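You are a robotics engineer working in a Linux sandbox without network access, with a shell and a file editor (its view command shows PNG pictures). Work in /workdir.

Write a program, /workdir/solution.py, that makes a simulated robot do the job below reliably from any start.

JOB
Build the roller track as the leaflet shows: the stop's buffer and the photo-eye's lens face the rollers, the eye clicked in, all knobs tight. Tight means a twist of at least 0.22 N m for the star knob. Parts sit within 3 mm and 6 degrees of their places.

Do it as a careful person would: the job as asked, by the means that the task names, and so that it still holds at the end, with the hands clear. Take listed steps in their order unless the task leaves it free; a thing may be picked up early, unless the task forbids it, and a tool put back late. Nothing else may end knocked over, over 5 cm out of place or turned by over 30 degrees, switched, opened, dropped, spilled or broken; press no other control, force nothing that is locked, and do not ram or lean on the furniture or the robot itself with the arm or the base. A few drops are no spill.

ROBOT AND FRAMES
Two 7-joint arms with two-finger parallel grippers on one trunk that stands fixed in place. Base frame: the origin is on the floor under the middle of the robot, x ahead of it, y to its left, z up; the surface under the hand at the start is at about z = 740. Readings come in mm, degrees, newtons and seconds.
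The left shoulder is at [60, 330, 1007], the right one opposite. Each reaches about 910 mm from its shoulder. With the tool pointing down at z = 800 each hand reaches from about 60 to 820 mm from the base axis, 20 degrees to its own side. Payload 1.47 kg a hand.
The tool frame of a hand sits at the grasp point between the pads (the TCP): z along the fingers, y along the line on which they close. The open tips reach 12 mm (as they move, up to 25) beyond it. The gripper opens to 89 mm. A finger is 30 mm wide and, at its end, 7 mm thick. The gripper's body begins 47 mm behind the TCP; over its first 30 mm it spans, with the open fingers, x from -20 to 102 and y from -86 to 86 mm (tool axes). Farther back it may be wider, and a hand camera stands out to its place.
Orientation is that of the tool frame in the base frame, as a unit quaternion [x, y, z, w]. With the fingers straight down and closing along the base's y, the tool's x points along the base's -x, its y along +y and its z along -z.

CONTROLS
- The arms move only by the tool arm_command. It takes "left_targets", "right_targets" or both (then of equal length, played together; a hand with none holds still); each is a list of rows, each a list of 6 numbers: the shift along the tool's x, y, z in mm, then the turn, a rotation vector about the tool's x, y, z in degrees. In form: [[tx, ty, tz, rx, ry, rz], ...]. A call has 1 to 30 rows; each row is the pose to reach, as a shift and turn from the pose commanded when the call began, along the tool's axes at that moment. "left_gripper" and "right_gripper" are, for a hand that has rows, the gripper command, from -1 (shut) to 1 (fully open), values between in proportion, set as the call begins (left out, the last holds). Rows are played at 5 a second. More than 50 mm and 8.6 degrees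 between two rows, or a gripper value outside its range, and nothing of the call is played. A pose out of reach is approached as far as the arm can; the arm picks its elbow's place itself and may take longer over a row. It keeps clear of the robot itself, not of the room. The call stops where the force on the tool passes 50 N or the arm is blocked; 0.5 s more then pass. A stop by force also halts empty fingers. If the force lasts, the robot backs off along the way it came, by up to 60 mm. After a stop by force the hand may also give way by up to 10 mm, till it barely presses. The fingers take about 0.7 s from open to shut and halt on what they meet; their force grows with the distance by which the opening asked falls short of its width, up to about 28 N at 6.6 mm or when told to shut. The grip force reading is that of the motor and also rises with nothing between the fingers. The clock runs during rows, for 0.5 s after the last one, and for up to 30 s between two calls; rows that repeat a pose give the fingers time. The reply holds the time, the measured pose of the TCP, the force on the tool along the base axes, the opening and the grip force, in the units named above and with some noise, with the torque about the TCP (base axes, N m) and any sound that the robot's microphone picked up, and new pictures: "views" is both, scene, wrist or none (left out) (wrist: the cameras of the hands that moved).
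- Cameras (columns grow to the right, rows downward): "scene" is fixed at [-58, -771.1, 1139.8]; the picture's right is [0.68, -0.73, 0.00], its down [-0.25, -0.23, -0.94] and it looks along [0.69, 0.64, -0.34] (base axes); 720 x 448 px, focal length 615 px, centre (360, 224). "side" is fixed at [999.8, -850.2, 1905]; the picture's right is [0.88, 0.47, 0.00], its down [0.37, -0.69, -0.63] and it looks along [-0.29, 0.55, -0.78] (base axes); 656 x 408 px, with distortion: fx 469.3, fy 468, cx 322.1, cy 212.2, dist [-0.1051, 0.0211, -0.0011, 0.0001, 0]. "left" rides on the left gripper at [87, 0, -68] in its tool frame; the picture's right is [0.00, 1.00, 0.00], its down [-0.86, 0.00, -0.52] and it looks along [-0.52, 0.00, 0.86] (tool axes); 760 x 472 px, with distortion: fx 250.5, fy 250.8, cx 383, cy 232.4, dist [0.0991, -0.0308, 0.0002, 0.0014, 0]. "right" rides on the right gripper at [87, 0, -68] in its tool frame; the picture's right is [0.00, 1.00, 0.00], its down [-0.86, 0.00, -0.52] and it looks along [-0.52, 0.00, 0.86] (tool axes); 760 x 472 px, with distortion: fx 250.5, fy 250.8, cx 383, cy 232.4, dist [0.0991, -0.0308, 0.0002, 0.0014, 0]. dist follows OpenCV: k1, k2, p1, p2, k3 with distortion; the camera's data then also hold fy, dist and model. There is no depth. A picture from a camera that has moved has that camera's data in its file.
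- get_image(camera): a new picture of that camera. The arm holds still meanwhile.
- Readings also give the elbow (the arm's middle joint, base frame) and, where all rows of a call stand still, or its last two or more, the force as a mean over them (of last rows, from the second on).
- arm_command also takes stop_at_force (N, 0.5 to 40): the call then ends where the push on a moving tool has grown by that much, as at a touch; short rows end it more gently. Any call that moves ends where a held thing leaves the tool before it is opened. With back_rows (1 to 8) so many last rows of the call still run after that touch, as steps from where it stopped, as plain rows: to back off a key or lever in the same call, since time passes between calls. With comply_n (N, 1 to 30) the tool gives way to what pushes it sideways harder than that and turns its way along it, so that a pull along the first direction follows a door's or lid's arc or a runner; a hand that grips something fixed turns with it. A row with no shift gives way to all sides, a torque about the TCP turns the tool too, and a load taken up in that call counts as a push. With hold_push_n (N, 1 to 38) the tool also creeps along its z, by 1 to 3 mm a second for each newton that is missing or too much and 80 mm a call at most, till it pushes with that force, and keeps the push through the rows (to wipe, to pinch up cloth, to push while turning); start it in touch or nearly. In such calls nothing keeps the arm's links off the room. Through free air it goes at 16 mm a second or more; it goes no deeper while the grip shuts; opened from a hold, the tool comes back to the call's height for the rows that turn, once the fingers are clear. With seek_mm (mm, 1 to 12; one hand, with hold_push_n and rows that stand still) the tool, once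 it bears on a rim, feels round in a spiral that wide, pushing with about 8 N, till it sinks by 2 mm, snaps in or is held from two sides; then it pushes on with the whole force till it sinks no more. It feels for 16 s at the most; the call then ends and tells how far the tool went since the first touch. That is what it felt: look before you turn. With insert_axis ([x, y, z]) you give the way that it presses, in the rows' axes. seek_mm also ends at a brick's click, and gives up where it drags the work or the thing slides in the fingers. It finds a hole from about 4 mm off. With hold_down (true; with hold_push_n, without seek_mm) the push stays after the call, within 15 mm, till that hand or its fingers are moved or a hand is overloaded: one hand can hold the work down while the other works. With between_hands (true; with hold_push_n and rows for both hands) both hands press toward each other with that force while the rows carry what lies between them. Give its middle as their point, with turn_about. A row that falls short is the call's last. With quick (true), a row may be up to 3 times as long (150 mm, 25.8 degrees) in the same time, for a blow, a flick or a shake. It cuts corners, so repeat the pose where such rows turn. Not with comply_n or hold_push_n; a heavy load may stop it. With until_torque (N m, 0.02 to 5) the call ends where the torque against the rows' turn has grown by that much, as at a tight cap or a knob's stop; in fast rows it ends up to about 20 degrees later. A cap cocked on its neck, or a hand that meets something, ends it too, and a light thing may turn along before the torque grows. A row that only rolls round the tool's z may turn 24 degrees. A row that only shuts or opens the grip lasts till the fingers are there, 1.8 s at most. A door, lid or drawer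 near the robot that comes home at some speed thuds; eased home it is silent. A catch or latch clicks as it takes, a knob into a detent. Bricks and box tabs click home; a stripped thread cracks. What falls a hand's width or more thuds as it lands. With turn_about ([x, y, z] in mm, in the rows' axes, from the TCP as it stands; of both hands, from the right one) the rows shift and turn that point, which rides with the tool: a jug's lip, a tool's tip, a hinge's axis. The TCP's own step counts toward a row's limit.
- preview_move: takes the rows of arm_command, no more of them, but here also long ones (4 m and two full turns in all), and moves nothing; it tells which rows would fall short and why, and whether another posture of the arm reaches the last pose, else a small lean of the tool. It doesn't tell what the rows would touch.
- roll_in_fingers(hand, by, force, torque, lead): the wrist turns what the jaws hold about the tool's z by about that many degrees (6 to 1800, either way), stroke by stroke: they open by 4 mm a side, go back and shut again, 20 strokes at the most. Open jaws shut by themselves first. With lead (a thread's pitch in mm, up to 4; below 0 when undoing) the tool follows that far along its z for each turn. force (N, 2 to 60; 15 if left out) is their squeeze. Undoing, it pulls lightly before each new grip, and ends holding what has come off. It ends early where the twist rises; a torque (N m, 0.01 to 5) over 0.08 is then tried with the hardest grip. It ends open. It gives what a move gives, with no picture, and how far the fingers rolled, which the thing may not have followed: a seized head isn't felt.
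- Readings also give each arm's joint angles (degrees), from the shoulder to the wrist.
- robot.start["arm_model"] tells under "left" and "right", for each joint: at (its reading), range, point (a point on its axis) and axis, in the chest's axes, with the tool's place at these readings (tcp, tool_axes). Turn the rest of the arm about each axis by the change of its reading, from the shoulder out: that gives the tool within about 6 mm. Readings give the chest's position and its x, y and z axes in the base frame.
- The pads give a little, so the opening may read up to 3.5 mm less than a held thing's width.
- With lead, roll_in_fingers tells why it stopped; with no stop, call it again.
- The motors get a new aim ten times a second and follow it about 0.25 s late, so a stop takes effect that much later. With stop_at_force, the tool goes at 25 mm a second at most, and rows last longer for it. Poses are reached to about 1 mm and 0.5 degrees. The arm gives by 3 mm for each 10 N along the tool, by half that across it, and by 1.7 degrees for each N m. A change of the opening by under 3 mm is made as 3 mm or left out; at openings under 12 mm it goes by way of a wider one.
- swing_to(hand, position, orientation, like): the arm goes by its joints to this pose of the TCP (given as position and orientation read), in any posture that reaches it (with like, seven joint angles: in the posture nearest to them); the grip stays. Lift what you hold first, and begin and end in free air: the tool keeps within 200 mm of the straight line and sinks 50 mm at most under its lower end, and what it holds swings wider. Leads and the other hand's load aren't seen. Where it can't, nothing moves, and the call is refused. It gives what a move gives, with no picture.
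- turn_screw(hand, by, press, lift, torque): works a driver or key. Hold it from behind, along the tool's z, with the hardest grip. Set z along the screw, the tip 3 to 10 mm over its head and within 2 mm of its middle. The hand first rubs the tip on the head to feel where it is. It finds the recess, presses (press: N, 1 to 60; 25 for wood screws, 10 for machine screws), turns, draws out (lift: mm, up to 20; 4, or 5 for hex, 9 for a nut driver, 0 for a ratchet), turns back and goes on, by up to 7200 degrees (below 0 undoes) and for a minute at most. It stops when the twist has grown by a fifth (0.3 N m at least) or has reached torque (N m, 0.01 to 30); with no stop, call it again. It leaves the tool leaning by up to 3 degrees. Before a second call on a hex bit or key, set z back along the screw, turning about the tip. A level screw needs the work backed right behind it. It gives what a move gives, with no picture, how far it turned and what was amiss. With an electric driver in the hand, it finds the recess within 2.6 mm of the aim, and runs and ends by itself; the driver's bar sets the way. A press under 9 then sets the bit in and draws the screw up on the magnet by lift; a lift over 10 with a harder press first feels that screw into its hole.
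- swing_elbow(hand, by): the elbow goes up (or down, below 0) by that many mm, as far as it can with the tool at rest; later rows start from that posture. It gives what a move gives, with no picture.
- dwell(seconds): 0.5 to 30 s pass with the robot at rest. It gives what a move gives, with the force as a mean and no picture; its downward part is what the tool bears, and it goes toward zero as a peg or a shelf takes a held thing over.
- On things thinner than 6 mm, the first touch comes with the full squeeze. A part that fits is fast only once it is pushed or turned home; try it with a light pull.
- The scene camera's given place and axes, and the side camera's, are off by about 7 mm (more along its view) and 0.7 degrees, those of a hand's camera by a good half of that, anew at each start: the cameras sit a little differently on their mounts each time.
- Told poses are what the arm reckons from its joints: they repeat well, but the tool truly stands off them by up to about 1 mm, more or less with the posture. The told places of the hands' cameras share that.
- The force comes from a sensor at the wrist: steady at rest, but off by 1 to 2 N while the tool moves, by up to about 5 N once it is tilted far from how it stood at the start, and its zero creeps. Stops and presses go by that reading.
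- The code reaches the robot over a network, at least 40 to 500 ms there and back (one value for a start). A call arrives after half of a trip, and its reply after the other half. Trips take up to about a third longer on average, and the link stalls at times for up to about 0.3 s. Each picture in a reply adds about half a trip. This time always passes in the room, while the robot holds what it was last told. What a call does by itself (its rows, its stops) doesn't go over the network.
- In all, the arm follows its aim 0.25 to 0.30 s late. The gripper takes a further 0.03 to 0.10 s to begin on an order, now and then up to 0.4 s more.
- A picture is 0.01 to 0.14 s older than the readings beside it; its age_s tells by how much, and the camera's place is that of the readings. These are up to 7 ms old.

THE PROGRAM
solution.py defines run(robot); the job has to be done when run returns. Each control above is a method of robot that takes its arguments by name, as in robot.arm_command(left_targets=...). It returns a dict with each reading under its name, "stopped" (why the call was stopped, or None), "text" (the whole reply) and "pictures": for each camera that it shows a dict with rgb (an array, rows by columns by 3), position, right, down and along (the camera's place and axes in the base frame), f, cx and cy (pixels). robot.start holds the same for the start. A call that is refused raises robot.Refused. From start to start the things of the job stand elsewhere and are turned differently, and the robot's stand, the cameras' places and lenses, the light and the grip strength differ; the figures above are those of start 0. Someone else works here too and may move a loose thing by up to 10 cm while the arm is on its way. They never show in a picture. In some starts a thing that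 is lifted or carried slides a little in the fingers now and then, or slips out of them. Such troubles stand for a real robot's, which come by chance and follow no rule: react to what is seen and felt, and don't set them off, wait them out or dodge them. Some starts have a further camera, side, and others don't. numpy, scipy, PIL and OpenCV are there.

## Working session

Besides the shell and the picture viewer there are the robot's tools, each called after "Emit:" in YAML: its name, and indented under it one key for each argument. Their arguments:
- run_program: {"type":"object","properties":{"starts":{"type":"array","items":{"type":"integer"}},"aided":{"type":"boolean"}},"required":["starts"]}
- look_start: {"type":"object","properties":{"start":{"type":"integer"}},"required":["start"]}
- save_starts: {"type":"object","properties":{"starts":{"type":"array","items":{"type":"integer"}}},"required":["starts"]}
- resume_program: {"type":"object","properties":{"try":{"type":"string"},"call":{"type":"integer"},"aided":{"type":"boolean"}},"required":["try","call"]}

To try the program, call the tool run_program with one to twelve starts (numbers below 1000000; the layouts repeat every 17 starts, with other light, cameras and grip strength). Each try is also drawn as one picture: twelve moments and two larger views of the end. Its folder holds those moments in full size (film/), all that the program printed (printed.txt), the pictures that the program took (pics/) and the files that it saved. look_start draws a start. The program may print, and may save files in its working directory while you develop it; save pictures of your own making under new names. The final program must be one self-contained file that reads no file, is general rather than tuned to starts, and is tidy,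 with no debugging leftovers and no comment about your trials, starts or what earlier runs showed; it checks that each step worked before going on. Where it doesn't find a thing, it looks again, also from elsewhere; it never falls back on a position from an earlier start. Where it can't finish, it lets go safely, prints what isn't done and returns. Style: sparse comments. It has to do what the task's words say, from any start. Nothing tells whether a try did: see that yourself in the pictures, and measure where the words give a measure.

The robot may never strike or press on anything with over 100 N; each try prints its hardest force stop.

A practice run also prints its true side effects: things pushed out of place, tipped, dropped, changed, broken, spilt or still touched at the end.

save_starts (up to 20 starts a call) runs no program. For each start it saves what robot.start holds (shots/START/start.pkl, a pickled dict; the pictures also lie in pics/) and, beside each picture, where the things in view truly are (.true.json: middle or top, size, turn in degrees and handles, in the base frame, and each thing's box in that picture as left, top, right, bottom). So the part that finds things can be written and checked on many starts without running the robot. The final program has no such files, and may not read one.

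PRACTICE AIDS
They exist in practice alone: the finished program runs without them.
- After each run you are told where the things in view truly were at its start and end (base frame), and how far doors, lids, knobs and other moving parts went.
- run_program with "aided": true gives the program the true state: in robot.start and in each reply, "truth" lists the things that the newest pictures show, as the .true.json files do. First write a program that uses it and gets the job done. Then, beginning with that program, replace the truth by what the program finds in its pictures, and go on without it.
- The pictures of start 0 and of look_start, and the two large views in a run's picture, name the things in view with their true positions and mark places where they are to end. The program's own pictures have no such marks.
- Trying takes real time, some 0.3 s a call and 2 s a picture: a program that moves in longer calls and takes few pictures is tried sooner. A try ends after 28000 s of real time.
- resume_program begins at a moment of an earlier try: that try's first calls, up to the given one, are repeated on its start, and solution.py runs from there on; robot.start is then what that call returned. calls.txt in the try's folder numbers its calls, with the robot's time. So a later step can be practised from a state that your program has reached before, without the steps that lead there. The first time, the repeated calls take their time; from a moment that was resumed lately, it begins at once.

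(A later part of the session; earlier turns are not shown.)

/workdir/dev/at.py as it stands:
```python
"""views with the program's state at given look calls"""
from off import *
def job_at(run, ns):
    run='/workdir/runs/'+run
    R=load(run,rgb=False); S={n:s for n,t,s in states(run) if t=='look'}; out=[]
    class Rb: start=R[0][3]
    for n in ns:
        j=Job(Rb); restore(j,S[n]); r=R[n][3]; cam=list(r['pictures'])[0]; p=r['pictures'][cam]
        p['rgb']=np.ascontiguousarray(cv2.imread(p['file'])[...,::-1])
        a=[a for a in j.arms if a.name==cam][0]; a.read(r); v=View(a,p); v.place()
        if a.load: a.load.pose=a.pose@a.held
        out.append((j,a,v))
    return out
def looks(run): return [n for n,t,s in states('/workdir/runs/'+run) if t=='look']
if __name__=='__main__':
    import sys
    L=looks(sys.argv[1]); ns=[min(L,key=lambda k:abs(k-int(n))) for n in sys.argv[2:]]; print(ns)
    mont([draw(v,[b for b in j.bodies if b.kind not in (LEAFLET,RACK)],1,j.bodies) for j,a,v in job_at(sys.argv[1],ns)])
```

```bash
cd /workdir; sed -n 400,760p src/f_job.py
```

```text
    def line_up(self, arm, seat):
        """Brings the load over its seat; gives the tool's pose for seating it."""
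        kind, entry = arm.load.kind, arm.load.kind.entry
        tool = self.frame.pose @ seat @ inv(arm.held)
        heights = [entry + 12] * 3
        if norm((tool - arm.aim)[:2, 3]) > 25:
            over_studs = STUD_TOP + 15 - apply(seat, kind.cloud)[:, 2].min()
            choices = np.linspace(max(over_studs, entry + 32), entry + 20, 6)
            heights[:0] = [height for height in choices if np.isfinite(arm.strain(raised(tool, height)))][:1]
        for height in heights:
            planned = tool
            if norm((planned - arm.aim)[:2, 3]) > 25:
                self.travel(arm, raised(planned, height))
            else:
                arm.move(raised(planned, height), 15)
            tool = self.track_frame(self.measure_load(arm)) @ seat @ inv(arm.held)
            if not arm.load_seen and (height == heights[-1] or kind.length.any()):
                raise Setback(f"the {kind.name} is not held as it should be")
            moved, turned = norm((tool - planned)[:3, 3]), norm(rotvec_of(inv(tool) @ planned))
            if moved > 4 or turned > 4:
                room = self.relief(arm.load).crowding(raised(tool, 3)[None], arm.load_width, 1)[0]
                if turned > 20 or not np.isfinite(room + arm.strain(raised(tool, entry + 6))):
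                    raise Setback(f"the {kind.name} has slid too far in the fingers")
            elif height == heights[-1]:
                break
        arm.move(raised(tool, entry + 6), 15)
        self.check_load(arm)
        arm.confirm(raised(tool, entry + 6), 3.5)
        log("  above", inv(self.frame.pose)[:3, :3] @ (arm.pose - tool)[:3, 3], rotvec_of(arm.pose @ inv(tool)))  # dev
        return tool

    def click_in(self, arm):
        """Pushes down ever harder until the load is heard to snap in."""
        touch = arm.aim
        for depth in range(10, 50, 4):
            if arm.clicked or (arm.force - arm.idle_force)[2] > 36:
                break
            arm.move(raised(touch, -depth), 4, 3)
            log("  pushed", depth, arm.pose[2, 3] - touch[2, 3], arm.force, arm.clicked)  # dev
        arm.ease()
        return arm.clicked

    def insert(self, arm, seat):
        body, kind = arm.load, arm.load.kind
        for x, y, yaw in SEARCH_OFFSETS:
            tool, arm.clicked = self.line_up(arm, shift(x, y, 0) @ seat @ turn(seat[2, :3] * yaw)), False
            arm.lower(raised(tool, -6), 6, (kind.entry + 6, 6))
            left = arm.pose[2, 3] - tool[2, 3]
            log("  lowered", (x, y, yaw), "left", left, "of", kind.entry, inv(self.frame.pose)[:3, :3] @ (arm.pose - tool)[:3, 3], arm.force, arm.torque)  # dev
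            self.check_load(arm)
            if not -4.5 < left < kind.caught and abs(left - kind.entry) > 3:
                self.measure_load(arm)
                left = body.middle()[2] - apply(self.frame.pose @ seat, kind.middle)[2]
            if -4.5 < left < kind.caught and (kind is not EYE or self.click_in(arm)):
                return
            self.check_load(arm)
            if not arm.lift(max(kind.entry + 8 - left, 8)):
                break
        raise Setback(f"the {kind.name} does not go in")

    def sits(self, arm, body, seat):
        """Looks for the part at its seat and over it; gives how well it was seen, and whether it is seated."""
        for rise in (0, 40):
            if rise:
                arm.move(arm.in_reach(raised(arm.aim, rise)))
            view = arm.look()
            goal, trials = self.track_frame(view) @ seat, []
            for height in (0, 0.5 * body.kind.entry, body.kind.entry):
                if not trials or trials[0][0] < 0.62:
                    body.pose = raised(goal, height)
                    score = refit(body, [view], self.bodies, [3, 3, 3, 2, 2, 12 if body.kind is KNOB else 2])
                    trials.append((score - 0.1 * (height > 0), body.pose))
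            score, body.pose = max(trials, key=lambda trial: trial[0])
            off, askew = norm(body.middle() - apply(goal, body.kind.middle)), norm(rotvec_of(inv(goal) @ body.pose))
            log("  verify", body.kind.name, score, body.middle() - apply(goal, body.kind.middle), rotvec_of(inv(goal) @ body.pose))  # dev
            if score > 0.42 and off < 3 and askew < 5:
                return score, True
        return score, False

    def mount(self, move, seat):
        arm, body = move.arm, move.body
        self.insert(arm, inv(self.frame.pose) @ move.target)
        self.let_go(arm)
        body.step, body.seat = self.step, seat
        score, seated = self.sits(arm, body, seat)
        if seated or body.kind is EYE:
            body.pose = self.frame.pose @ seat
            return
        body.step = body.seat = self.move = None
        if score < 0.42:
            self.look_for(body)
        raise Setback(f"the {body.kind.name} does not sit right")

    # ------------------------------------------------------------ knobs

    def best_stroke(self, knob):
        """The arm, grasp, first yaw and angle with which the knob is turned quickest."""
        relief, yaws, strokes = self.relief(knob), np.arange(0, -360, -4), []
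        for arm, lean in product(self.arms, (0, 8, 15, 22, 30)):
            grasp = tool_pose((0, 0, 22), 0, lean) @ shift(0, 0, 8 - tip_length(KNOB_WIDTH))
            tools = np.array([shift(knob.pose[:3, 3]) @ turn(Z * yaw) @ grasp for yaw in yaws])
            fine = np.isfinite(arm.strain(raised(tools, 25)) + relief.crowding(raised(tools, -7), KNOB_WIDTH, 5))
            for first in np.nonzero(fine & ~np.roll(fine, 1))[0]:
                angle = 4 * np.roll(fine, -first).argmin() - 8
                pace = angle / (5 + abs(angle) / (20 if lean else 60)) * (1 + 0.1 * (arm is self.working))
                strokes += [(pace, arm, grasp, yaws[first] - 2, angle)] * int(angle > 20)
        if not strokes:
            raise Setback("the star knob is out of reach")
        return max(strokes, key=lambda stroke: stroke[0])[1:]

    def holds_twist(self, arm, grasp):
        """Grips the knob anew and twists it slowly; tells whether it bears the proof torque."""
        def twist():
            return (arm.torque - np.cross((arm.pose @ inv(grasp) - arm.pose)[:3, 3], arm.force) / 1000)[2]

        arm.grip(KNOB_WIDTH + 10, 3)
        idle = twist()
        arm.grip(0, 3)
        for _ in range(12):
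            arm.move(arm.aim @ inv(grasp) @ turn(-2 * Z) @ grasp, rest=2)
            log("  twist", twist() - idle, arm.force, arm.torque)  # dev
            if twist() - idle > PROOF_TORQUE:
                return True
        return False

    def tighten(self, knob):
        arm, grasp, yaw, angle = self.best_stroke(knob)
        log("  strokes", arm.name, lean_and_yaw(grasp)[0], yaw, angle)  # dev
        quick = 23.5 if grasp[2, 2] < -0.999 else 8

        def start():
            return shift(knob.pose[:3, 3]) @ turn(Z * yaw) @ grasp

        def turned(pose, a, b, step):
            count = int(np.ceil(abs(b - a) / step))
            return [pose @ inv(grasp) @ turn(-Z * t) @ grasp for t in np.linspace(a, b, count + 1)[1:]]

        def turned_since(pose):
            return (20 - bearing((grasp @ inv(pose) @ arm.pose @ inv(grasp))[:, 0])) % 360 - 20

        self.travel(arm, raised(start(), 35), KNOB_WIDTH + 14)
        self.track_frame(arm.look())
        arm.move(raised(start(), 25))
        if not arm.lower(start(), 7):
            raise Setback("the fingers met something")
        for _ in range(int(3600 / angle) + 2):
            arm.confirm(start(), 4)
            arm.grip(0)
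            if arm.width < 20:
                knob.step = knob.seat = None
            if abs(arm.width - KNOB_WIDTH) > 3.5:
                raise Setback("the fingers missed the star knob")
            arm.move(raised(arm.aim, -1.2), rest=0)
            first = arm.aim
            fast = np.clip((knob.seat[2, 3] - KNOB_TIGHT - 1) / PITCH * 360, 0, angle)
            stopped = not arm.follow(turned(first, 0, fast, quick) + turned(first, fast, angle, 8), until_torque=STOP_TORQUE)
            tight = stopped and self.holds_twist(arm, grasp)
            reached = turned_since(first)
            log("  turned", reached, knob.seat[2, 3] - reached / 360 * PITCH, arm.width, arm.force, arm.torque, tight)  # dev
            arm.grip(KNOB_WIDTH + 10, 1)
            knob.seat = shift(knob.seat[:2, 3], max(KNOB_TIGHT, knob.seat[2, 3] - reached / 360 * PITCH))
            knob.pose = self.frame.pose @ knob.seat
            if tight:
                arm.move(arm.in_reach(raised(arm.aim, 40)), 15, 0)
                home = shift(knob.seat[:2, 3], KNOB_TIGHT)
                if knob.seat[2, 3] < KNOB_TIGHT + 1 or self.sits(arm, knob, home)[1]:
                    knob.seat, knob.pose = home, self.frame.pose @ home
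                    return
                raise Setback("the star knob binds above its seat")
            arm.follow(turned(arm.aim, 0, -reached, quick) + [start()])
        raise Setback("the star knob does not get tight")

    # ------------------------------------------------------------ steps

    def staging_places(self, body, relief, every_rest=False):
        kind = body.kind
        rests = kind.rests if every_rest else [kind.resting(np.eye(4))]
        if body.pose[2, 2] < 0.9 and kind is EYE:
            rests = rests + [kind.resting(body.pose)]
        return free_places(self.arms, kind, rests, relief, self.bench, self.taken)

    def choose_move(self, kind, goal):
        reliefs = {body: self.relief(body) for body in self.loose(kind)}
        best = cheapest(plan_move(self.arms, body, [goal], relief) for body, relief in reliefs.items())
        for every_rest, skews in ((False, [0]), (True, [0, 15, -15, 28, -28] if kind is EYE else [0])):
            for (body, relief), skew in product(reliefs.items(), skews):
                if best.cost > (1000 if every_rest else 2 * REGRASP_COST + 4):
                    places = self.staging_places(body, relief, every_rest)
                    best = cheapest([best, plan_move(self.arms, body, [goal], relief, places, skew=skew)])
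        return best

    def shift_to(self, body, rest):
        """Moves a loose part to any other free place, where it is let go in the given pose."""
        places = free_places(self.arms, body.kind, [rest], self.relief(), self.bench, self.taken)
        move = places and plan_move(self.arms, body, places, self.relief(body))
        if not move or not np.isfinite(move.cost):
            return False
        log("shift", body.kind.name, move.arm.name, move.cost, move.target[:3, 3])  # dev
        self.pick(move)
        self.put_down(move.arm, move.target)
        return True

    def rake(self, body):
        """Draws a hemmed-in part into the open with one fingertip."""
        rakes = [] if body.racked() else rake_options(self.arms, body, self.relief(body))
        if not rakes:
            return False
        arm, opening, tool, way = min(rakes, key=lambda rake: rake[0])[1:]
        log("rake", body.kind.name, body.middle(), arm.name, opening, tool[:3, 3], lean_and_yaw(tool), way)  # dev
        self.travel(arm, raised(tool, HOVER), opening)
        arm.lower(raised(tool, -18), 4)
        log("  touched", (arm.pose - tool)[:3, 3], arm.force)  # dev
        arm.move(raised(arm.aim, -2))
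        log("  pressed", (arm.pose - tool)[:3, 3], arm.force)  # dev
        arm.move(shift(way) @ arm.aim, 4, stop_at_force=14)
        log("  raked", (arm.pose - tool)[:3, 3], arm.force)  # dev
        arm.move(arm.in_reach(raised(arm.aim, 50)), 15, 0)
        return True

    def free_up(self, kind):
        """Tips over a part that lies the wrong way up, clears a neighbour away from it, or parts the two."""
        for body in self.loose(kind):
            if kind.brink is not None and body.toppled() and self.shift_to(body, kind.brink):
                return
        pairs = [(cdist(apply(body.pose, kind.cloud), apply(other.pose, other.kind.cloud)).min(), other)
                 for body in self.loose(kind) for other in self.loose(*PARTS) if other is not body]
        neighbours = [other for distance, other in sorted(pairs, key=lambda pair: pair[0]) if distance < 50]
        if any(self.shift_to(other, other.kind.resting(other.pose)) for other in neighbours):
            return
        for body in self.loose(kind) + neighbours:
            if self.rake(body):
                break
        else:
            body = self.loose(kind)[0]
        self.look_for(body)
        raise Setback(f"the {kind.name} cannot be gripped")

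    def make_room(self):
        """Puts aside the parts that could no longer be gripped once this step is done."""
        kind, seat = STEPS[self.step]
        coming = Body(kind, self.frame.pose @ seat)
        for later_kind, later_seat in dict(STEPS[self.step + 1:]).items():
            for body in self.loose(later_kind):
                now, later = self.relief(body), Relief(self.others(body) + [coming])
                costs = [(grasp_options(self.arms, later_kind, body.pose, relief, HOVER)[0]
                          + np.tile(later_kind.costs, 2)).min() for relief in (now, later)]
                if costs[1] > costs[0] + REGRASP_COST:
                    move = plan_move(self.arms, body, [self.frame.pose @ later_seat], now,
                                     self.staging_places(body, later), later)
                    log("aside", later_kind.name, costs, move.cost, move.target[:3, 3])  # dev
                    if np.isfinite(move.cost):
                        self.pick(move)
                        self.put_down(move.arm, move.target)

    def advance(self, kind, seat):
        """Makes one move toward mounting a part."""
        if not self.loose(kind):
            self.search(kind)
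        if not self.loose(kind):
            raise Setback(f"no {kind.name} was found")
        for body in self.loose(kind):
            if not body.oriented:
                self.identify(body)
        move = self.choose_move(kind, self.frame.pose @ seat)
        log("move", kind.name, seat[:3, 3], move.arm.name, "cost", move.cost, "from", move.body.middle(), "to", move.target[:3, 3], "lean", norm(lean_and_yaw(move.target @ kind.grasps[move.grasp])[0]))  # dev
        if not np.isfinite(move.cost):
            self.free_up(kind)
        elif move.final and not move.body.oriented:
            self.shift_to(move.body, kind.resting(move.body.pose))
        else:
            self.pick(move)
            self.mount(move, seat) if move.final else self.put_down(move.arm, move.target)
        self.move = None

    def do_step(self):
        kind, seat = STEPS[self.step]
        if kind is STOP:
            self.make_room()
        for _ in range(6):
            mounted = [body for body in self.bodies if body.step == self.step]
            if mounted:
                return self.tighten(mounted[0]) if kind is KNOB else None
            self.advance(kind, seat)
        raise Setback(f"the {kind.name} cannot be brought to its seat")

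    def empty_hand(self):
        """Puts down what the working hand holds and lifts it clear; gives a part that it has lost."""
        arm = self.working
        body = arm.load
        if body:
            arm.grip(0, 3)
            body.pose = arm.pose @ arm.held
            if abs(arm.width - arm.load_width) < 4:
                return self.set_aside(arm) if arm.lift(body.kind.entry + 10) else self.let_go(arm)
            arm.load = None
        arm.grip(min(arm.width + 8 * (arm.opening == 0), FULL_OPEN))
        arm.move(arm.in_reach(raised(arm.aim, 50)), 15, 0)
        return body

    def recover(self):
        move, self.move = self.move, None
        held = self.working.load
        if move:
            grasps = move.body.kind.grasps
            alike = np.einsum("gij,ij->g", grasps[:, :3, :3], grasps[move.grasp, :3, :3]) > 2.99
            move.body.wariness[self.arms.index(move.arm)] += 1 + 2 * alike
        lost = self.empty_hand()
        if lost:
            self.look_for(lost)
        elif move and not held and move.body in self.loose(*PARTS):
            self.look_for(move.body) if move.body.wariness.max() > 3 else self.inspect(move.body.middle())

    def build(self):
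        first = resume(self)  # dev
        if first is None:  # dev
          self.survey()
        while self.step < len(STEPS):
            snapshot("step")  # dev
            for attempt in range(TRIES):
                try:
                    if attempt:
                        self.recover()
                    self.do_step()
                    break
                except Setback as setback:
                    trouble = setback
                    print(f"Step {self.step + 1} of {len(STEPS)}: {setback}.")
                    log("SETBACK", setback)  # dev
            else:
                raise Unfinished(trouble)
            self.step += 1

    def retire(self):
        """Leaves the hands empty and clear of the work."""
        arm = self.working
        for _ in range(3):
            with suppress(Setback):
                if self.step < len(STEPS):
                    self.empty_hand()
                return self.park(arm)
        with suppress(Setback):
            if arm.load:
                arm.lower(raised(arm.aim, BENCH - arm.aim[2, 3]), 4)
                self.let_go(arm)
            arm.move(arm.in_reach(raised(arm.aim, max(1000 - arm.aim[2, 3], 0))))


def run(robot):
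    job = Job(robot)
    JOB[:] = [job]  # dev
    try:
        job.build()
    except (Unfinished, Setback) as trouble:
        print(f"Stopped, as {trouble}. Not done:", ", ".join(kind.name for kind, _ in STEPS[job.step:]))
    if job.working:
        job.retire()
```

```bash
cd /workdir; cat src/d_arm.py
```

```text
# ---------------------------------------------------------------- arms

UPPER_ARM, FOREARM, WRIST = (293.0, 52.5), (342.5, 77.5), (247.0, 76.0)
FULL_OPEN = 88.7


class Arm:
    def __init__(self, robot, name):
        self.robot, self.name = robot, name
        self.side = 1 if name == "left" else -1
        self.signs = np.array([-self.side, 1] * 3 + [-self.side])
        self.shoulder = np.add(robot.start["chest position"], robot.start["arm_model"][name]["point"][0])
        self.mount, self.bench_tone = np.eye(4), USUAL_BENCH
        self.read(robot.start)
        self.aim, self.readings, self.opening, self.idle_force = self.pose, 1, FULL_OPEN, self.force
        self.load, self.held, self.load_width = None, None, 0.0
        self.load_seen, self.clicked = False, False

    def read(self, reply):
        self.reply = reply
        self.pose = shift(reply[self.name + "_position"])
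        self.pose[:3, :3] = Rotation.from_quat(reply[self.name + "_orientation"]).as_matrix()
        self.joints = np.array(reply[self.name + "_joint angles"]) * self.signs
        self.width = reply[self.name + "_gripper_width"]
        self.force = np.array(reply.get(self.name + "_mean force", reply[self.name + "_force"]), float)
        self.torque = np.array(reply[self.name + "_wrist_torque"], float)

    def solve(self, poses):
        """Joint angles with the arm in the plane of the tool's axis, and the reach that is left."""
        axis = poses[..., :3, 2]
        flange = poses[..., :3, 3] - WRIST[0] * axis - self.shoulder
        out = unit(flange - dot(flange, axis)[..., None] * axis)
        wrist = flange - WRIST[1] * out
        upper, fore = np.hypot(*UPPER_ARM), np.hypot(*FOREARM)
        span = np.clip(norm(wrist), 100, upper + fore - 0.1)
        back = np.degrees(np.arccos((upper ** 2 + span ** 2 - fore ** 2) / (2 * upper * span))
                          + np.arctan2(UPPER_ARM[1], UPPER_ARM[0]))
        ahead = np.degrees(np.arccos((fore ** 2 + span ** 2 - upper ** 2) / (2 * fore * span))
                           + np.arctan2(FOREARM[1], FOREARM[0]))
        pitch = np.degrees(np.arctan2(norm(wrist[..., :2]), wrist[..., 2]))
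        bend = np.degrees(np.arctan2(dot(wrist, out), dot(wrist, axis)))
        joints = [bearing(wrist), pitch - back, 0 * span, back + ahead, 0 * span, bend - ahead,
                  angle_about(axis, out, poses[..., :3, 0])]
        return np.stack(joints, axis=-1), upper + fore - norm(wrist)

    def strain(self, poses):
        """How awkward the poses are for the arm; infinite where it cannot take them."""
        joints, spare = self.solve(poses)
        across = np.cross(Z, unit((poses[..., :3, 3] - self.shoulder) * [1, 1, 0]))
        sideways, roll = np.abs(dot(poses[..., :3, 2], across)), np.abs(joints[..., 6])
        fine = (spare > 4) & (joints[..., 3] < 168) & (sideways < 0.7) & (roll < 150)
        fine &= poses[..., 1, 3] * self.side > -230
        cost = (np.maximum(30 - spare, 0) / 12) ** 2 + (roll / 125) ** 4 + (sideways / 0.4) ** 2
        return np.where(fine, cost + (np.maximum(20 - joints[..., 5], 0) / 30) ** 2, np.inf)

    def in_reach(self, pose):
        """The pose, drawn toward the shoulder as far as needed."""
        inward = unit((self.shoulder - pose[:3, 3]) * [1, 1, 0])
        while self.solve(pose)[1] < 4 and dot(self.shoulder - pose[:3, 3], inward) > 300:
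            pose = shift(3 * inward) @ pose
        return pose

    def hull(self):
        """Points on the hand and its load, in the tool's frame."""
        points = hand_points(round(self.width / 10) * 10, 3)
        return np.vstack(points + ((apply(self.held, self.load.kind.cloud),) if self.load else ()))

    def send(self, rows, **options):
        options[self.name + "_gripper"] = float(np.clip(2 * self.opening / FULL_OPEN - 1, -1, 1))
        options[self.name + "_targets"] = np.round(rows, 3).tolist()
        try:
            self.read(self.robot.arm_command(**options))
        except self.robot.Refused as refusal:
            log("  refused", refusal)  # dev
            raise Setback("a move was refused")
        self.clicked |= "snap" in self.reply["text"] or "click" in self.reply["text"]
        for l in self.reply["text"].split("\n"):  # dev
            if "heard" in l or "out of reach" in l or "clear" in l: log("  text", l[:150])  # dev
        return self.reply["stopped"]

    def expect(self, pose=None):
        """Keeps track of the commanded pose, which stops and short reaches reset unseen."""
        anchored = self.opening == 0 and not self.load
        if pose is None or "out of reach" in self.reply["text"] and norm((pose - self.pose)[:3, 3]) > 2:
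            self.aim, self.readings = self.pose, 1
        elif anchored or norm(self.force - self.idle_force) > 4:
            self.aim = pose
        else:
            self.readings = min(self.readings + 1, 6) if norm((pose - self.pose)[:3, 3]) < 2.5 else 1
            self.aim = blend(pose, self.pose, 1 / self.readings)

    def follow(self, poses, **options):
        """Plays the poses as rows; tells whether all were played."""
        for first in range(0, len(poses), 30):
            batch = poses[first:first + 30]
            steps = [inv(self.aim) @ pose for pose in batch]
            if self.send([np.r_[step[:3, 3], rotvec_of(step)] for step in steps], **options):
                self.expect()
                log("  stop", self.name, self.reply["stopped"][:110], self.pose[:3, 3], self.force)  # dev
                return False
            self.expect(batch[-1])
        return True

    def line(self, start, goal, step):
        count = int(max(norm((goal - start)[:3, 3]) / step, norm(rotvec_of(inv(start) @ goal)) / 8)) + 1
        return [blend(start, goal, (i + 1) / count) for i in range(count)]

    def move(self, goal, step=40, rest=1, **options):
        return self.follow(self.line(self.aim, goal, step) + [goal] * rest, **options)

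    def confirm(self, goal, tolerance):
        if norm((goal - self.pose)[:3, 3]) > tolerance:
            raise Setback("the hand did not get there")

    def grip(self, opening, rows=2):
        self.opening, aim = opening, self.aim
        if self.follow([aim] * rows):
            self.aim = aim

    def lower(self, goal, force, slow_at=()):
        """Goes down until it meets that force, slowly near the given heights over the goal."""
        start, poses = self.aim, []
        total = height = max(norm((goal - start)[:3, 3]), 0.1)
        while height > 0:
            height -= 1.5 if any(-3 < height - h < 6 for h in slow_at) else 4.5
            poses.append(blend(goal, start, max(height, 0) / total))
        free = self.follow(poses, stop_at_force=force)
        if free and norm((self.aim - self.pose)[:3, 3]) > 2:
            self.ease()
        return free

    def lift(self, height):
        """Goes up slowly; tells whether the load came along without resisting."""
        return self.lower(self.in_reach(raised(self.aim, height)), 14)

    def ease(self):
        """Takes back the push with which the hand bears on something."""
        self.move(self.pose, 5)

    def look(self):
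        self.follow([self.aim], views="wrist")
        self.idle_force = self.force
        snapshot("look")  # dev
        return View(self, self.reply["pictures"][self.name])

    def sweep(self, start, goal):
        """A straight way that turns the hand the way round that its last joint allows."""
        (lean0, yaw0), (lean1, yaw1) = lean_and_yaw(start), lean_and_yaw(goal)
        here, there = self.solve(np.array([start, goal]))[0]
        expected = (there - here) @ [1, 0, 0, 0, 0, 0, -1]
        yaw = expected + wrap(yaw1 - yaw0 - expected)
        travel = (goal - start)[:3, 3]
        count = int(max(norm(travel) / 38, (abs(yaw) + norm(lean1 - lean0)) / 8)) + 1
        return [shift(start[:3, 3] + travel * s) @ turn(lean0 + (lean1 - lean0) * s)
                @ turn(Z * (yaw0 + yaw * s)) @ DOWN for s in np.linspace(0, 1, count + 1)[1:]]

    def swing(self, goal):
        """Goes to a pose in free air and takes the elbow-up posture there."""
        with suppress(self.robot.Refused):
            self.read(self.robot.swing_to(
                hand=self.name, position=goal[:3, 3].tolist(),
                orientation=Rotation.from_matrix(goal[:3, :3]).as_quat().tolist(),
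                like=(self.solve(goal)[0] * self.signs).tolist()))
            self.expect()

    def raise_elbow(self):
        """Rows let the elbow drift sideways, which would bring a joint to its end."""
        if abs(self.joints[2]) > 30:
            log("  elbow", self.name, self.joints.round())  # dev
            with suppress(self.robot.Refused):
                self.read(self.robot.swing_elbow(hand=self.name, by=300))
                self.expect(self.aim)
        if abs(self.joints[2]) > 65:
            log("  elbow flipped", self.name, self.joints.round())  # dev
            high = self.in_reach(raised(self.aim, max(1040 - self.aim[2, 3], 0)))
            if self.move(high):
                self.swing(high)

    def home(self):
        return tool_pose([370, 400 * self.side, 1000], 180, 15)
```

```bash
cd /workdir; dev/lv 026_start167 130 180 'route' | cut -c1-220; ls runs/026_start167 | head -30; cat dev/t24.py
```

```text
130 move end stop [152. 0. 25.7] right cost 9.11 from [468.13 97.79 773.01] to [653.96 -41.27 765.7 ] lean 8.00
132 seen end stop 0.87 [0.85 0.13 0. ] [ 0. -0. 0.03]
135 close 0.86 [-0.35 -0.1 -0. ] [-0. -0. 0.02]
136 gripped 24.00 [-0.48 -0.25 0.37] [-0.11 0.34 0.22]
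139 load 0.85 [-0.17 -0.27 -0.04] [ 0.05 -0.33 0.16]
141 load 0.83 [ 0.24 0.08 -7.55] [-0.02 0.1 0.01]
143 load 0.82 [-0.25 0.01 0.09] [-0.01 -0.14 0.01]
145 lowered (0, 0, 0) left 0.58 of 36 [-0.32 0.04 0.58] [-0.2 0.5 -1.2] [ 0.03 0.07 -0.06]
148 verify end stop 0.89 [0.16 0.29 0.22] [-0.2 -0.06 0.18]
148 move photo-eye [118. 126.8 50.5] right cost 45.84 from [ 905.14 -185.97 750.08] to [ 512.67 -305.53 750. ] lean 45.00
150 seen photo-eye 0.99 [-0.54 -0.02 0.01] [ 0. 0. -1.46]
153 close 0.84 [56.87 2.99 -0.08] [167.69 65.41 -0. ]
153 SETBACK the photo-eye is no longer between the fingers
161 inspected photo-eye [ 978.7 -224.97 750. ] [ 0.68 0.54 -0. ]
161 inspected spacer [ 899.04 -344.14 756. ] [-0.18 -0.72 -0. ]
161 move photo-eye [118. 126.8 50.5] left cost inf from [ 978.7 -224.97 750. ] to [776.71 5.16 790.5 ] lean 15.00
167 inspected spacer [ 898.98 -344.12 756. ] [-0.07 0.02 0. ]
167 search photo-eye [ 978.43 -225.12 750. ] [ 47. 81. -47.] None 0.69
167 SETBACK the photo-eye cannot be gripped
169 move photo-eye [118. 126.8 50.5] left cost inf from [ 978.43 -225.12 750. ] to [776.71 5.16 790.5 ] lean 15.00
175 inspected spacer [ 898.95 -344.18 756. ] [-0.03 -0.06 0. ]
175 search photo-eye [ 978.61 -225.15 750. ] [ 47. 81. -47.] None 0.66
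175 SETBACK the photo-eye cannot be gripped
177 move photo-eye [118. 126.8 50.5] left cost inf from [ 978.61 -225.15 750. ] to [776.71 5.16 790.5 ] lean 15.00
calls.txt
film
film.png
log.txt
pics
printed.txt
rec.pkl
solution.py
state.pkl
from at import *
import sys,time,re
for run in sys.argv[1:]:
    S=states('/workdir/runs/'+run); R=load('/workdir/runs/'+run,rgb=False)
    class Rb: start=R[0][3]
    bad=[int(l[1:].split()[0]) for l in open(f'/workdir/runs/{run}/log.txt') if 'cannot be gripped' in l]
    steps=[(n,s) for n,t,s in S if t=='step']
    ns=sorted({max(n for n,s in steps if n<=k) for k in bad}|{min([n for n,s in steps if n>k],default=steps[-1][0]) for k in bad})
    print(run,'bad',bad,'steps',ns)
    for n in ns:
        j=Job(Rb); restore(j,[s for k,s in steps if k==n][0])
        for b in j.loose(*PARTS):
            g=grasp_options(j.arms,b.kind,b.pose,j.relief(b),HOVER)[0].min()
            if np.isinf(g):
                t=time.time(); o=rake_options(j.arms,b,j.relief(b)); o.sort(key=lambda r:r[0])
                print(' ',n,j.step,b.kind.name,b.middle(),'up',b.pose[2,2].round(2),'racked',b.racked(),len(o),round(time.time()-t,1))
                for r in o[:2]: print('      ',round(r[0],1),r[1].name,r[2],r[3][:3,3],lean_and_yaw(r[3]),r[4])
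```

```bash
cd /workdir; dev/lv 026_start2012 1 175 'route|frame' | grep -n -i -E 'eye|support|orient|SETBACK|seen|load' | cut -c1-220 | head -60
```

```text
13:33 have photo-eye [ 847.83 -272.47 750.13] 129.08
23:36 seen steel roller 0.75 [ 0.54 -0.16 0.02] [ 0. -0. 0.07]
26:44 load 0.80 [0.45 0.15 0.85] [ 0.01 0.52 -0.1 ]
27:46 load 0.82 [-0.04 0.04 0.39] [ 0.01 0.15 -0.06]
31:53 seen steel roller 0.75 [-0.39 -0.79 0.02] [-0. 0. -0.11]
34:61 load 0.78 [ 0.58 0.11 -0.06] [ 0.01 -0.3 -0.09]
35:63 load 0.80 [-0.04 -0.05 0.03] [-0. 0.03 0.02]
39:70 seen steel roller 0.78 [-1.16 -0.66 0.02] [-0.01 0. -0.09]
42:78 load 0.71 [ 0.62 -0.25 -0.28] [-0.02 0.78 0.11]
43:80 load 0.77 [ 0.05 -0.01 0.06] [ 0.02 0.09 -0.14]
47:87 seen rubber roller 0.87 [-1.3 -0.28 0.02] [-0.01 0. -0.11]
50:95 load 0.74 [0.51 0.06 0.17] [ 0. -0.6 -0.02]
51:97 load 0.80 [ 0.08 0.12 -0.04] [ 0.01 0.06 -0.03]
55:104 seen steel roller 0.79 [-0.78 -0.8 0.01] [-0.01 0. 0.07]
58:111 load 0.79 [ 0.48 -0.13 -0.36] [-0.01 0.52 0.11]
59:113 load 0.80 [ 0.1 -0.08 -0.22] [ 0.01 0.08 -0.04]
63:121 seen end stop 0.89 [ 0.03 -0.2 0. ] [-0. -0. 0.08]
66:128 load 0.92 [-0.09 -0.54 -0.24] [ 0.23 -0.29 -0.11]
67:130 load 0.86 [0.01 0.06 0.07] [-0.01 -0.02 0.01]
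70:137 move photo-eye [118. 126.8 50.5] right cost 33.39 from [ 848.19 -270.73 750.12] to [ 461.19 -506.61 750. ] lean 22.00
71:139 seen photo-eye 0.94 [-1.14 -1.38 -0.01] [0. 0. 0.52]
74:146 load 0.84 [-0.52 -0.39 -0.8 ] [ 0.07 -0.65 -0.12]
75:146 SETBACK the photo-eye is held the wrong way round
76:151 load 0.88 [-0.22 -0.16 -0.25] [ 0.06 -0.25 -0.09]
78:155 move photo-eye [118. 126.8 50.5] left cost 28.24 from [430.13 194.95 750.21] to [433.13 232.79 750.2 ] lean 0.78
79:162 seen photo-eye 0.82 [ 1.19 -0.53 0. ] [-0. 0. -0.18]
82:169 load 0.99 [-2.34 0.32 -3.21] [ 0.1 2.51 -0.11]
84:173 move photo-eye [118. 126.8 50.5] right cost 20.19 from [430.03 210.01 750.21] to [ 717.07 -112.68 790.5 ] lean 30.00
```

```bash
cd /workdir; cat src/b_parts.py
```

```text
# ---------------------------------------------------------------- shapes

def spread(a, b, step):
    count = max(1, int(6 * np.sqrt(norm(b - a)) / step))
    return a + np.outer((np.arange(count) + 0.5) / count, b - a), np.tile(unit(b - a), (count, 1))


def circle(centre, axis, radius, count):
    angle = np.arange(count)[:, None] * 2 * np.pi / count
    a, b = np.roll(axis, 1), np.roll(axis, 2)
    return centre + radius * (np.cos(angle) * a + np.sin(angle) * b), np.cos(angle) * b - np.sin(angle) * a


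class Shape:
    """Boxes and round rods, with points along the edges that a camera can see."""

    def __init__(self, step=3.0):
        self.step = step
        self.boxes, self.rods, self.solids, self.edges = [], [], [], []

    def line(self, a, b):
        self.edges.append(spread(np.array(a, float), np.array(b, float), self.step))

    def ring(self, centre, axis, radius):
        self.edges.append(circle(np.array(centre), axis, radius, max(10, int(6.3 * radius / self.step))))

    def box(self, xs, ys, zs, outlined=True):
        corners = np.array(list(product(xs, ys, zs)), float)
        self.boxes.append((corners.min(0), corners.max(0)))
        sides = [(a, b) for a, b in product(corners, corners) if np.sum(a != b) == 1 and np.sum(b - a) > 0]
        self.solids.append(np.vstack([corners] + [np.linspace(a, b, int(norm(b - a) / 15) + 2)[1:-1] for a, b in sides]))
        if outlined:
            for a, b in sides:
                self.line(a, b)

    def rod(self, centre, axis, radius, span, rims=(0, 1), outlined=True):
        ends = [np.array(centre) + axis * t for t in span]
        self.rods.append((ends, axis, radius, outlined))
        stations = np.linspace(*ends, int((span[1] - span[0]) / 20) + 2)
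        self.solids.append(np.vstack([circle(station, axis, radius, 16)[0] for station in stations]))
        for i in rims:
            self.ring(ends[i], axis, radius)

    def cloud(self):
        return np.vstack(self.solids)

    def outline(self, eye):
        edges = list(self.edges)
        for (a, b), axis, radius, outlined in self.rods:
            toward = (eye - a) * (1 - axis)
            if outlined and norm(toward) > 1.05 * radius:
                share = radius / norm(toward)
                for side in (-1, 1):
                    rim = radius * (share * unit(toward) + side * np.sqrt(1 - share ** 2) * np.cross(axis, unit(toward)))
                    edges.append(spread(a + rim, b + rim, self.step))
        return np.vstack([e[0] for e in edges]), np.vstack([e[1] for e in edges])

    def hides(self, points, eye, margin):
        """Which points the shape, grown by the margin, hides from the eye."""
        ray = eye - points
        ray[np.abs(ray) < 1e-6] = 1e-6
        hidden = np.zeros(len(points), bool)
        for low, high in self.boxes:
            a, b = (low - margin - points) / ray, (high + margin - points) / ray
            hidden |= np.maximum(np.minimum(a, b).max(1), 0) < np.maximum(a, b).min(1)
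        for (low, high), axis, radius, _ in self.rods:
            start, way = (points - low) * (1 - axis), ray * (1 - axis)
            middle = -dot(start, way) / dot(way, way)
            half = np.sqrt(np.maximum(middle ** 2 - (dot(start, start) - (radius + margin) ** 2) / dot(way, way), 0))
            a, b = ((low - points) @ axis - margin) / (ray @ axis), ((high - points) @ axis + margin) / (ray @ axis)
            hidden |= (np.maximum(np.maximum(middle - half, np.minimum(a, b)), 0)
                       < np.minimum(middle + half, np.maximum(a, b)))
        return hidden


def tip_length(width):
    """How far the fingertips reach beyond the tool's centre."""
    return np.sqrt(55 ** 2 - (width / 2 - 8.9) ** 2) - 31.0


def hand_shape(width):
    """The parts of the hand that its own camera sees."""
    shape, tip, inner = Shape(), tip_length(width), width / 2
    for side in (-1, 1):
        shape.box((-15, 15), (side * inner, side * (inner + 7)), (tip - 14, tip), False)
        shape.box((-15, 15), (side * inner, side * (inner + 12)), (tip - 38, tip - 14), False)
        shape.box((-16, 16), (side * (inner + 2), side * (inner + 22)), (tip - 56, tip - 38), False)
        shape.box((-18, 18), (side * max(inner / 2, 8), side * (inner + 38)), (-100, tip - 56), False)
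    shape.box((-20, 56), (-36, 36), (-100, -59), False)
    return shape


# Along the track x runs toward the stop and y toward the photo-eye; z is up from the bench.
SLOTS, STOP_SLOT = (-140.0, -80.0, -20.0, 40.0, 100.0), 152.0
STUDS = ((-110.0, 90.0), (70.0, 90.0), (-110.0, -90.0), (70.0, -90.0))
PLATE_TOP, STUD_TOP = 61.8, 125.0
SOCKET, SOCKET_FLOOR, SOCKET_TOP = (118.0, 126.8), 50.5, 60.5


def frame_shape():
    shape = Shape(4.0)
    notches = [(x, 4.4, 12.1) for x in SLOTS] + [(STOP_SLOT, 5.4, 23.0)]
    for side in (-1, 1):
        ys, left = (side * 80.1, side * 100.2), -170.0
        profile = [(left, 6.8), (left, PLATE_TOP)]
        for x, half, depth in notches:
            shape.box((left, x - half), ys, (6.8, PLATE_TOP), False)
            shape.box((x - half - 1, x + half + 1), ys, (6.8, PLATE_TOP - depth), False)
            profile += [(x - half, PLATE_TOP), (x - half, PLATE_TOP - depth),
                        (x + half, PLATE_TOP - depth), (x + half, PLATE_TOP)]
            left = x + half
        shape.box((left, 170), ys, (6.8, PLATE_TOP), False)
        profile += [(170, PLATE_TOP), (170, 6.8)]
        for (x, z), (next_x, next_z) in zip(profile, profile[1:] + profile[:1]):
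            shape.line((x, ys[0], z), (x, ys[1], z))
            for y in ys:
                shape.line((x, y, z), (next_x, y, next_z))
    for x, y in STUDS:
        shape.rod((x, y, 0), Z, 3.6, (PLATE_TOP, 112), ())
        shape.rod((x, y, 0), Z, 4.0, (112, STUD_TOP), (1,))
    for x, _ in STUDS[:2]:
        shape.box((x - 12, x + 12), (-80, 80), (8, 22.7))
    x, y = SOCKET
    shape.box((x - 14, x + 14), (100, y + 19), (40, SOCKET_TOP), False)
    return shape


def roller_shape():
    shape = Shape()
    shape.rod((0, 0, 0), Y, 19.05, (-75.1, 75.1))
    shape.rod((0, 0, 0), Y, 15.6, (-78.5, 78.5), (0, 1), False)
    shape.rod((0, 0, 0), Y, 3.5, (-98.8, -78.5), (0,))
    shape.rod((0, 0, 0), Y, 3.5, (78.5, 98.8), (1,))
    return shape


def stop_shape():
    shape = Shape()
    shape.box((-9, 9), (-78.5, 78.5), (0, 66))
    shape.box((-14.8, -9), (-67.5, 67.5), (46.5, 63.8))
    for side in (-1, 1):
        shape.box((-5, 5), (side * 78.5, side * 100), (13.2, 50.2))
    return shape


def eye_shape():
    shape = Shape(2.0)
    shape.box((-10, 10), (-15, 15), (0, 46))
    return shape


def spacer_shape():
    shape = Shape(1.5)
    shape.rod((0, 0, 0), Z, 10.0, (-16, 16))
    for z in (-16, 16):
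        shape.ring((0, 0, z), Z, 4.2)
    return shape


def rail_shape():
    shape = Shape()
    shape.box((-135, 135), (-13, 13), (-9, 9))
    for x, z in product((-90, 90), (-9, 9)):
        shape.edges.append(circle(np.array([x, 0, z]), Z, 4.25, 24))
    return shape


def knob_shape():
    shape = Shape(1.5)
    shape.rod((0, 0, 0), Z, 10.7, (0, 11.8))
    shape.rod((0, 0, 0), Z, 14.6, (16.5, 29.6), (), False)
    angle = np.arange(70) * 2 * np.pi / 70
    rim = (17.9 + 1.8 * np.cos(7 * angle))[:, None] * circle(0, Z, 1, 70)[0]
    for z, scale in ((17.5, 1), (27, 1), (30, 0.86)):
        shape.edges.append((scale * rim + Z * z, unit(np.roll(rim, -1, 0) - np.roll(rim, 1, 0))))
    for lobe in unit(rim[::10]):
        shape.rod(16 * lobe, Z, 3.5, (17.5, 27), (), False)
    return shape


def rack_shape():
    shape = Shape(6.0)
    shape.box((-150, 150), (-81, 81), (0, 6))
    for side in (-1, 1):
        shape.box((-150, 150), (side * 81, side * 93), (0, 36))
    return shape


def leaflet_shape():
    shape = Shape(6.0)
    shape.box((0, 200), (-210, 210), (0, 6), False)
    for step in range(10):
        shape.box((15 * step + 7, 160), (-210, 210), (6 + 26 * step, 32 + 26 * step), False)
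    shape.line((0, -210, 6), (0, 210, 6))
    for y in (-210, 210):
        shape.line((0, y, 6), (149, y, 263))
    return shape


# ---------------------------------------------------------------- parts

# Where on the pads a part is taken: offset across the finger, depth from its tip, and cost.
PAD_SPOTS = ((0, 19, 0.0), (0, 13, 0.3), (0, 8, 1.0), (0, 4, 2.0), (0, 1.5, 3.5), (8, 11, 1.8), (8, 5, 2.7), (-8, 5, 2.7))
LEANS = (-30, -15, 0, 8, 15, 22, 30, 37, 45, 52, 60)


def grasps(point, yaws, width, best_lean=0, leans=(-15, 45), cost=0.0, turned=(0, 0, 0), centre=(0, 0, 0)):
    """Tool poses in a part's frame: from above it, leaning about the line on which the fingers close."""
    return [(about(centre, turn(turned)) @ tool_pose(point, yaw, lean) @ shift(x, 0, depth - tip_length(width)), width,
             cost + extra + ((lean - best_lean) / 28) ** 2 + max(-lean, 0) / 30)
            for yaw, lean, (x, depth, extra) in product(yaws, LEANS, PAD_SPOTS) if leans[0] <= lean <= leans[1]]


class Kind:
    """A sort of thing on the bench.

    rests: the ways it may lie, the usual one first. twins: turns that leave it the same.
    yaws: the range in which to look for it. guesses and phases: placings and spins that its colours cannot tell apart.
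    marks: dark spots that tell its flips apart. entry: the height over its seat at which it first
    meets the frame. caught: the height from which it would drop into its seat.
    brink: a tilt from which it falls the right way up."""

    def __init__(self, name, count, shape, colour, rests=((0, 0, 0),), holds=(), twins=(np.eye(4),), axis=None,
                 yaws=(0, 180), guesses=(np.eye(4),), phases=(0,), height=None, marks=(), flips=(),
                 entry=0, caught=0, brink=None):
        self.name, self.count, self.shape, self.colour = name, count, shape, colour
        self.axis, self.yaws, self.guesses, self.height, self.marks = axis, yaws, guesses, height, marks
        self.phases, self.entry, self.caught = phases, entry, caught
        self.cloud = shape.cloud()
        self.middle = (self.cloud.min(0) + self.cloud.max(0)) / 2
        size = np.ptp(self.cloud, axis=0)
        self.length = (size > 150) * (size == size.max()) * 1.0
        self.rests = [self.resting(turn(rest)) for rest in rests]
        self.brink = brink and self.resting(turn(brink))
        self.twins, self.flips = (np.array([about(self.middle * Z, t) for t in turns]) for turns in (twins, flips))
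        self.grasps, self.widths, self.costs = map(np.array, zip(*holds)) if holds else ([], [], [])

    def resting(self, pose):
        """The pose, shifted onto the bench at the origin."""
        return shift(-apply(pose, self.middle)[:2], BENCH - apply(pose, self.cloud)[:, 2].min()) @ pose


def is_upright(kind, pose):
    """Whether the part is round and its axis plumb."""
    return kind.axis is not None and abs(pose[2, :3] @ kind.axis) > 0.99


def spins(axis, step, flips=(0,)):
    return [turn(X * flip) @ turn(axis * angle) for flip in flips for angle in range(0, 360, step)]


def roller_kind(name, count, colour):
    holds = [g for y in (0, -20, 20, -48, 48) for g in grasps((0, y, 2), [90], 38, 12, cost=y ** 2 / 160)]
    kind = Kind(name, count, roller_shape(), colour, holds=holds, twins=spins(Y, 10, (0, 180)), axis=Y, entry=24, caught=7,
                guesses=[shift(x, 0, 0) for x in (0, -14, 14)])
    kind.rests.append(raised(kind.rests[0], 11))
    return kind


def stop_grasps():
    holds = [g for y in (0, -25, 25) for g in grasps((-2.9, y, 55), (90, 270), 23.8, 10, cost=abs(y) / 8)]
    for side in (-1, 1):
        for y in (0, -30, 30):
            holds += grasps((0, y, 36), (90, 270), 68, 20, (-30, 60), 2 + abs(y) / 15, Y * 90 * side, (0, 0, 33))
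        for y, angle in product((-92, 92), (76, 90, 104)):
            holds += grasps((0, y, 33), (90, 270), 37.5, 0, (0, 15), 12, Y * angle * side, (0, 0, 31.7))
    return holds


def eye_grasps():
    holds = grasps((0, 0, 36), (90, 270), 20, 15)
    for x in (0, -3, 3):
        holds += grasps((x, 0, 36), (0, 180), 30, 15, (-30, 60), abs(x) / 6)
    for angle, (yaws, width) in product((-90, 90), (((0, 180), 30), ((90, 270), 46))):
        holds += grasps((0, 0, 26), yaws, width, 0, (0, 60), 0, Y * angle, (0, 0, 23))
    for angle in (-90, 90):
        holds += grasps((0, 0, 30), (90, 270), 20, 0, (0, 60), 0, X * angle, (0, 0, 25))
    return holds


FRAME = Kind("track frame", 1, frame_shape(), "blue", yaws=(-180, 0), height=PLATE_TOP,
             guesses=[turn(Z * yaw) @ shift(x, 0, 0) for yaw in (0, 180) for x in (0, -60, 60)])
FRAME.rests = [shift(0, 0, BENCH)]
# Most of the frame's edges also fit when it is taken end for end, or one slot along.
FRAME_LOOKALIKES = [about(X * SLOTS[2], turn(Z * yaw)) @ shift(x, 0, 0) for yaw in (0, 180) for x in (0, -60, 60)]
RACK = Kind("roller rack", 1, rack_shape(), "wood")
LEAFLET = Kind("leaflet", 1, leaflet_shape(), "pale", yaws=(-40, 40), height=20,
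               guesses=[shift(12, y, 0) for y in range(-100, 101, 25)])
STEEL, RUBBER = roller_kind("steel roller", 4, "grey"), roller_kind("rubber roller", 1, "red")
STOP = Kind("end stop", 1, stop_shape(), "yellow", [(0, 0, 0), (0, 90, 0), (0, -83, 0), (90, 0, 0), (-90, 0, 0)],
            stop_grasps(), entry=36, caught=10, guesses=spins(Z, 180), flips=spins(Z, 180),
            marks=[((-14.8, y, 55), (-9, y, 28), -X, (0, 12, 4), 1.0) for y in (-40, 0, 40)])
EYE = Kind("photo-eye", 1, eye_shape(), "orange", [(0, 90, 0), (0, 0, 0), (90, 0, 0)], eye_grasps(),
           entry=10, caught=6.5, flips=spins(Z, 180, (0, 180)),
           marks=[((0, -15, 33.7), (0, -15, 12.3), -Y, (3, 0, 4), 1.0),
                  ((0, -5.5, 46), (0, 10.5, 46), Z, (0.8, 0.8, 0), 0.7)])
SPACER = Kind("spacer", 4, spacer_shape(), "grey", [(0, 0, 0), (90, 0, 0)], axis=Z, entry=63, caught=20,
              twins=spins(Z, 15, (0, 180)),
              holds=grasps((0, 0, 8), [0], 20, 20, (-30, 60)) + grasps((0, 0, 3), [0], 32, 0, (0, 30), 1, X * 90))
RAIL = Kind("guide rail", 2, rail_shape(), "pale", [(0, 0, 0), (90, 0, 0)], entry=31, caught=10, brink=(44, 0, 0),
            twins=spins(Z, 180, (0, 180)),
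            holds=[g for x in (0, -20, 20) for g in grasps((x, 0, 2.5), [0], 26, 8, cost=abs(x) / 8)]
            + grasps((0, 0, 5), [0], 18, 0, (0, 30), 0, X * 90))
KNOB = Kind("star knob", 4, knob_shape(), "dark", [(0, 0, 0), (0, 90, 0), (0, 63, 0), (180, 0, 0)], axis=Z,
            entry=5.8, caught=3, twins=spins(Z, 15), phases=(0, 17, 34),
            holds=grasps((0, 0, 22), [0], 37.3, 8, (-30, 60))
            + grasps((0, 0, 19), [0], 37.3, 8, (-30, 60), 0, Y * 180, (0, 0, 19)))
PARTS = (RUBBER, STEEL, STOP, RAIL, EYE, KNOB, SPACER)

KNOB_START, KNOB_TIGHT = 119.2, 112.0
STEPS = ([(RUBBER if x == SLOTS[1] else STEEL, shift(x, 0, 53.3)) for x in SLOTS[::-1]]
         + [(STOP, shift(STOP_SLOT, 0, 25.7)), (EYE, shift(SOCKET, SOCKET_FLOOR))]
         + [(SPACER, shift(stud, 78)) for stud in STUDS]
         + [(RAIL, shift(-20, y, 103)) for y in (90, -90)]
         + [(KNOB, shift(stud, KNOB_START)) for stud in STUDS])


class Body:
    """step and seat: where it is mounted, if it is; wariness: extra cost of grasps that went wrong."""

    def __init__(self, kind, pose):
        self.kind, self.pose = kind, pose
        self.step, self.seat, self.oriented = None, None, not kind.marks
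        self.wariness = np.zeros((2, len(kind.grasps)))

    def middle(self):
        return apply(self.pose, self.kind.middle)

    def racked(self):
        return self.kind in (STEEL, RUBBER) and abs(self.pose[2, 3] - self.kind.rests[1][2, 3]) < 4

    def toppled(self):
        return self.kind is not EYE and (self.pose @ self.kind.twins)[:, 2, 2].max() < 0.9
```

```bash
cd /workdir; cat runs/026_start167/printed.txt | head -30; sed -n 146,156p runs/026_start167/calls.txt | cut -c1-260; cat dev/at.py; python3 dev/at.py 026_start167 150 153 157 159
```

```text
Step 7 of 17: the photo-eye is no longer between the fingers.
Step 7 of 17: the photo-eye cannot be gripped.
Step 7 of 17: the photo-eye cannot be gripped.
Step 7 of 17: the photo-eye cannot be gripped.
Step 7 of 17: the photo-eye cannot be gripped.
Step 7 of 17: the photo-eye cannot be gripped.
Step 7 of 17: the photo-eye cannot be gripped.
Step 7 of 17: the photo-eye cannot be gripped.
Step 7 of 17: the photo-eye cannot be gripped.
Step 7 of 17: the photo-eye cannot be gripped.
Stopped, as the photo-eye cannot be gripped. Not done: photo-eye, spacer, spacer, spacer, spacer, guide rail, guide rail, star knob, star knob, star knob, star knob
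146 311.7 s arm_command
147 313.1 s arm_command
148 314.0 s arm_command
149 317.4 s arm_command
150 318.2 s arm_command
151 319.6 s arm_command
152 322.0 s arm_command
153 322.8 s arm_command
154 324.2 s arm_command
155 325.7 s arm_command
156 329.0 s arm_command
"""views with the program's state at given look calls"""
from off import *
def job_at(run, ns):
    run='/workdir/runs/'+run
    R=load(run,rgb=False); S={n:s for n,t,s in states(run) if t=='look'}; out=[]
    class Rb: start=R[0][3]
    for n in ns:
        j=Job(Rb); restore(j,S[n]); r=R[n][3]; cam=list(r['pictures'])[0]; p=r['pictures'][cam]
        p['rgb']=np.ascontiguousarray(cv2.imread(p['file'])[...,::-1])
        a=[a for a in j.arms if a.name==cam][0]; a.read(r); v=View(a,p); v.place()
        if a.load: a.load.pose=a.pose@a.held
        out.append((j,a,v))
    return out
def looks(run): return [n for n,t,s in states('/workdir/runs/'+run) if t=='look']
if __name__=='__main__':
    import sys
    L=looks(sys.argv[1]); ns=[min(L,key=lambda k:abs(k-int(n))) for n in sys.argv[2:]]; print(ns)
    mont([draw(v,[b for b in j.bodies if b.kind not in (LEAFLET,RACK)],1,j.bodies) for j,a,v in job_at(sys.argv[1],ns)])
[150, 153, 157, 159]
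```

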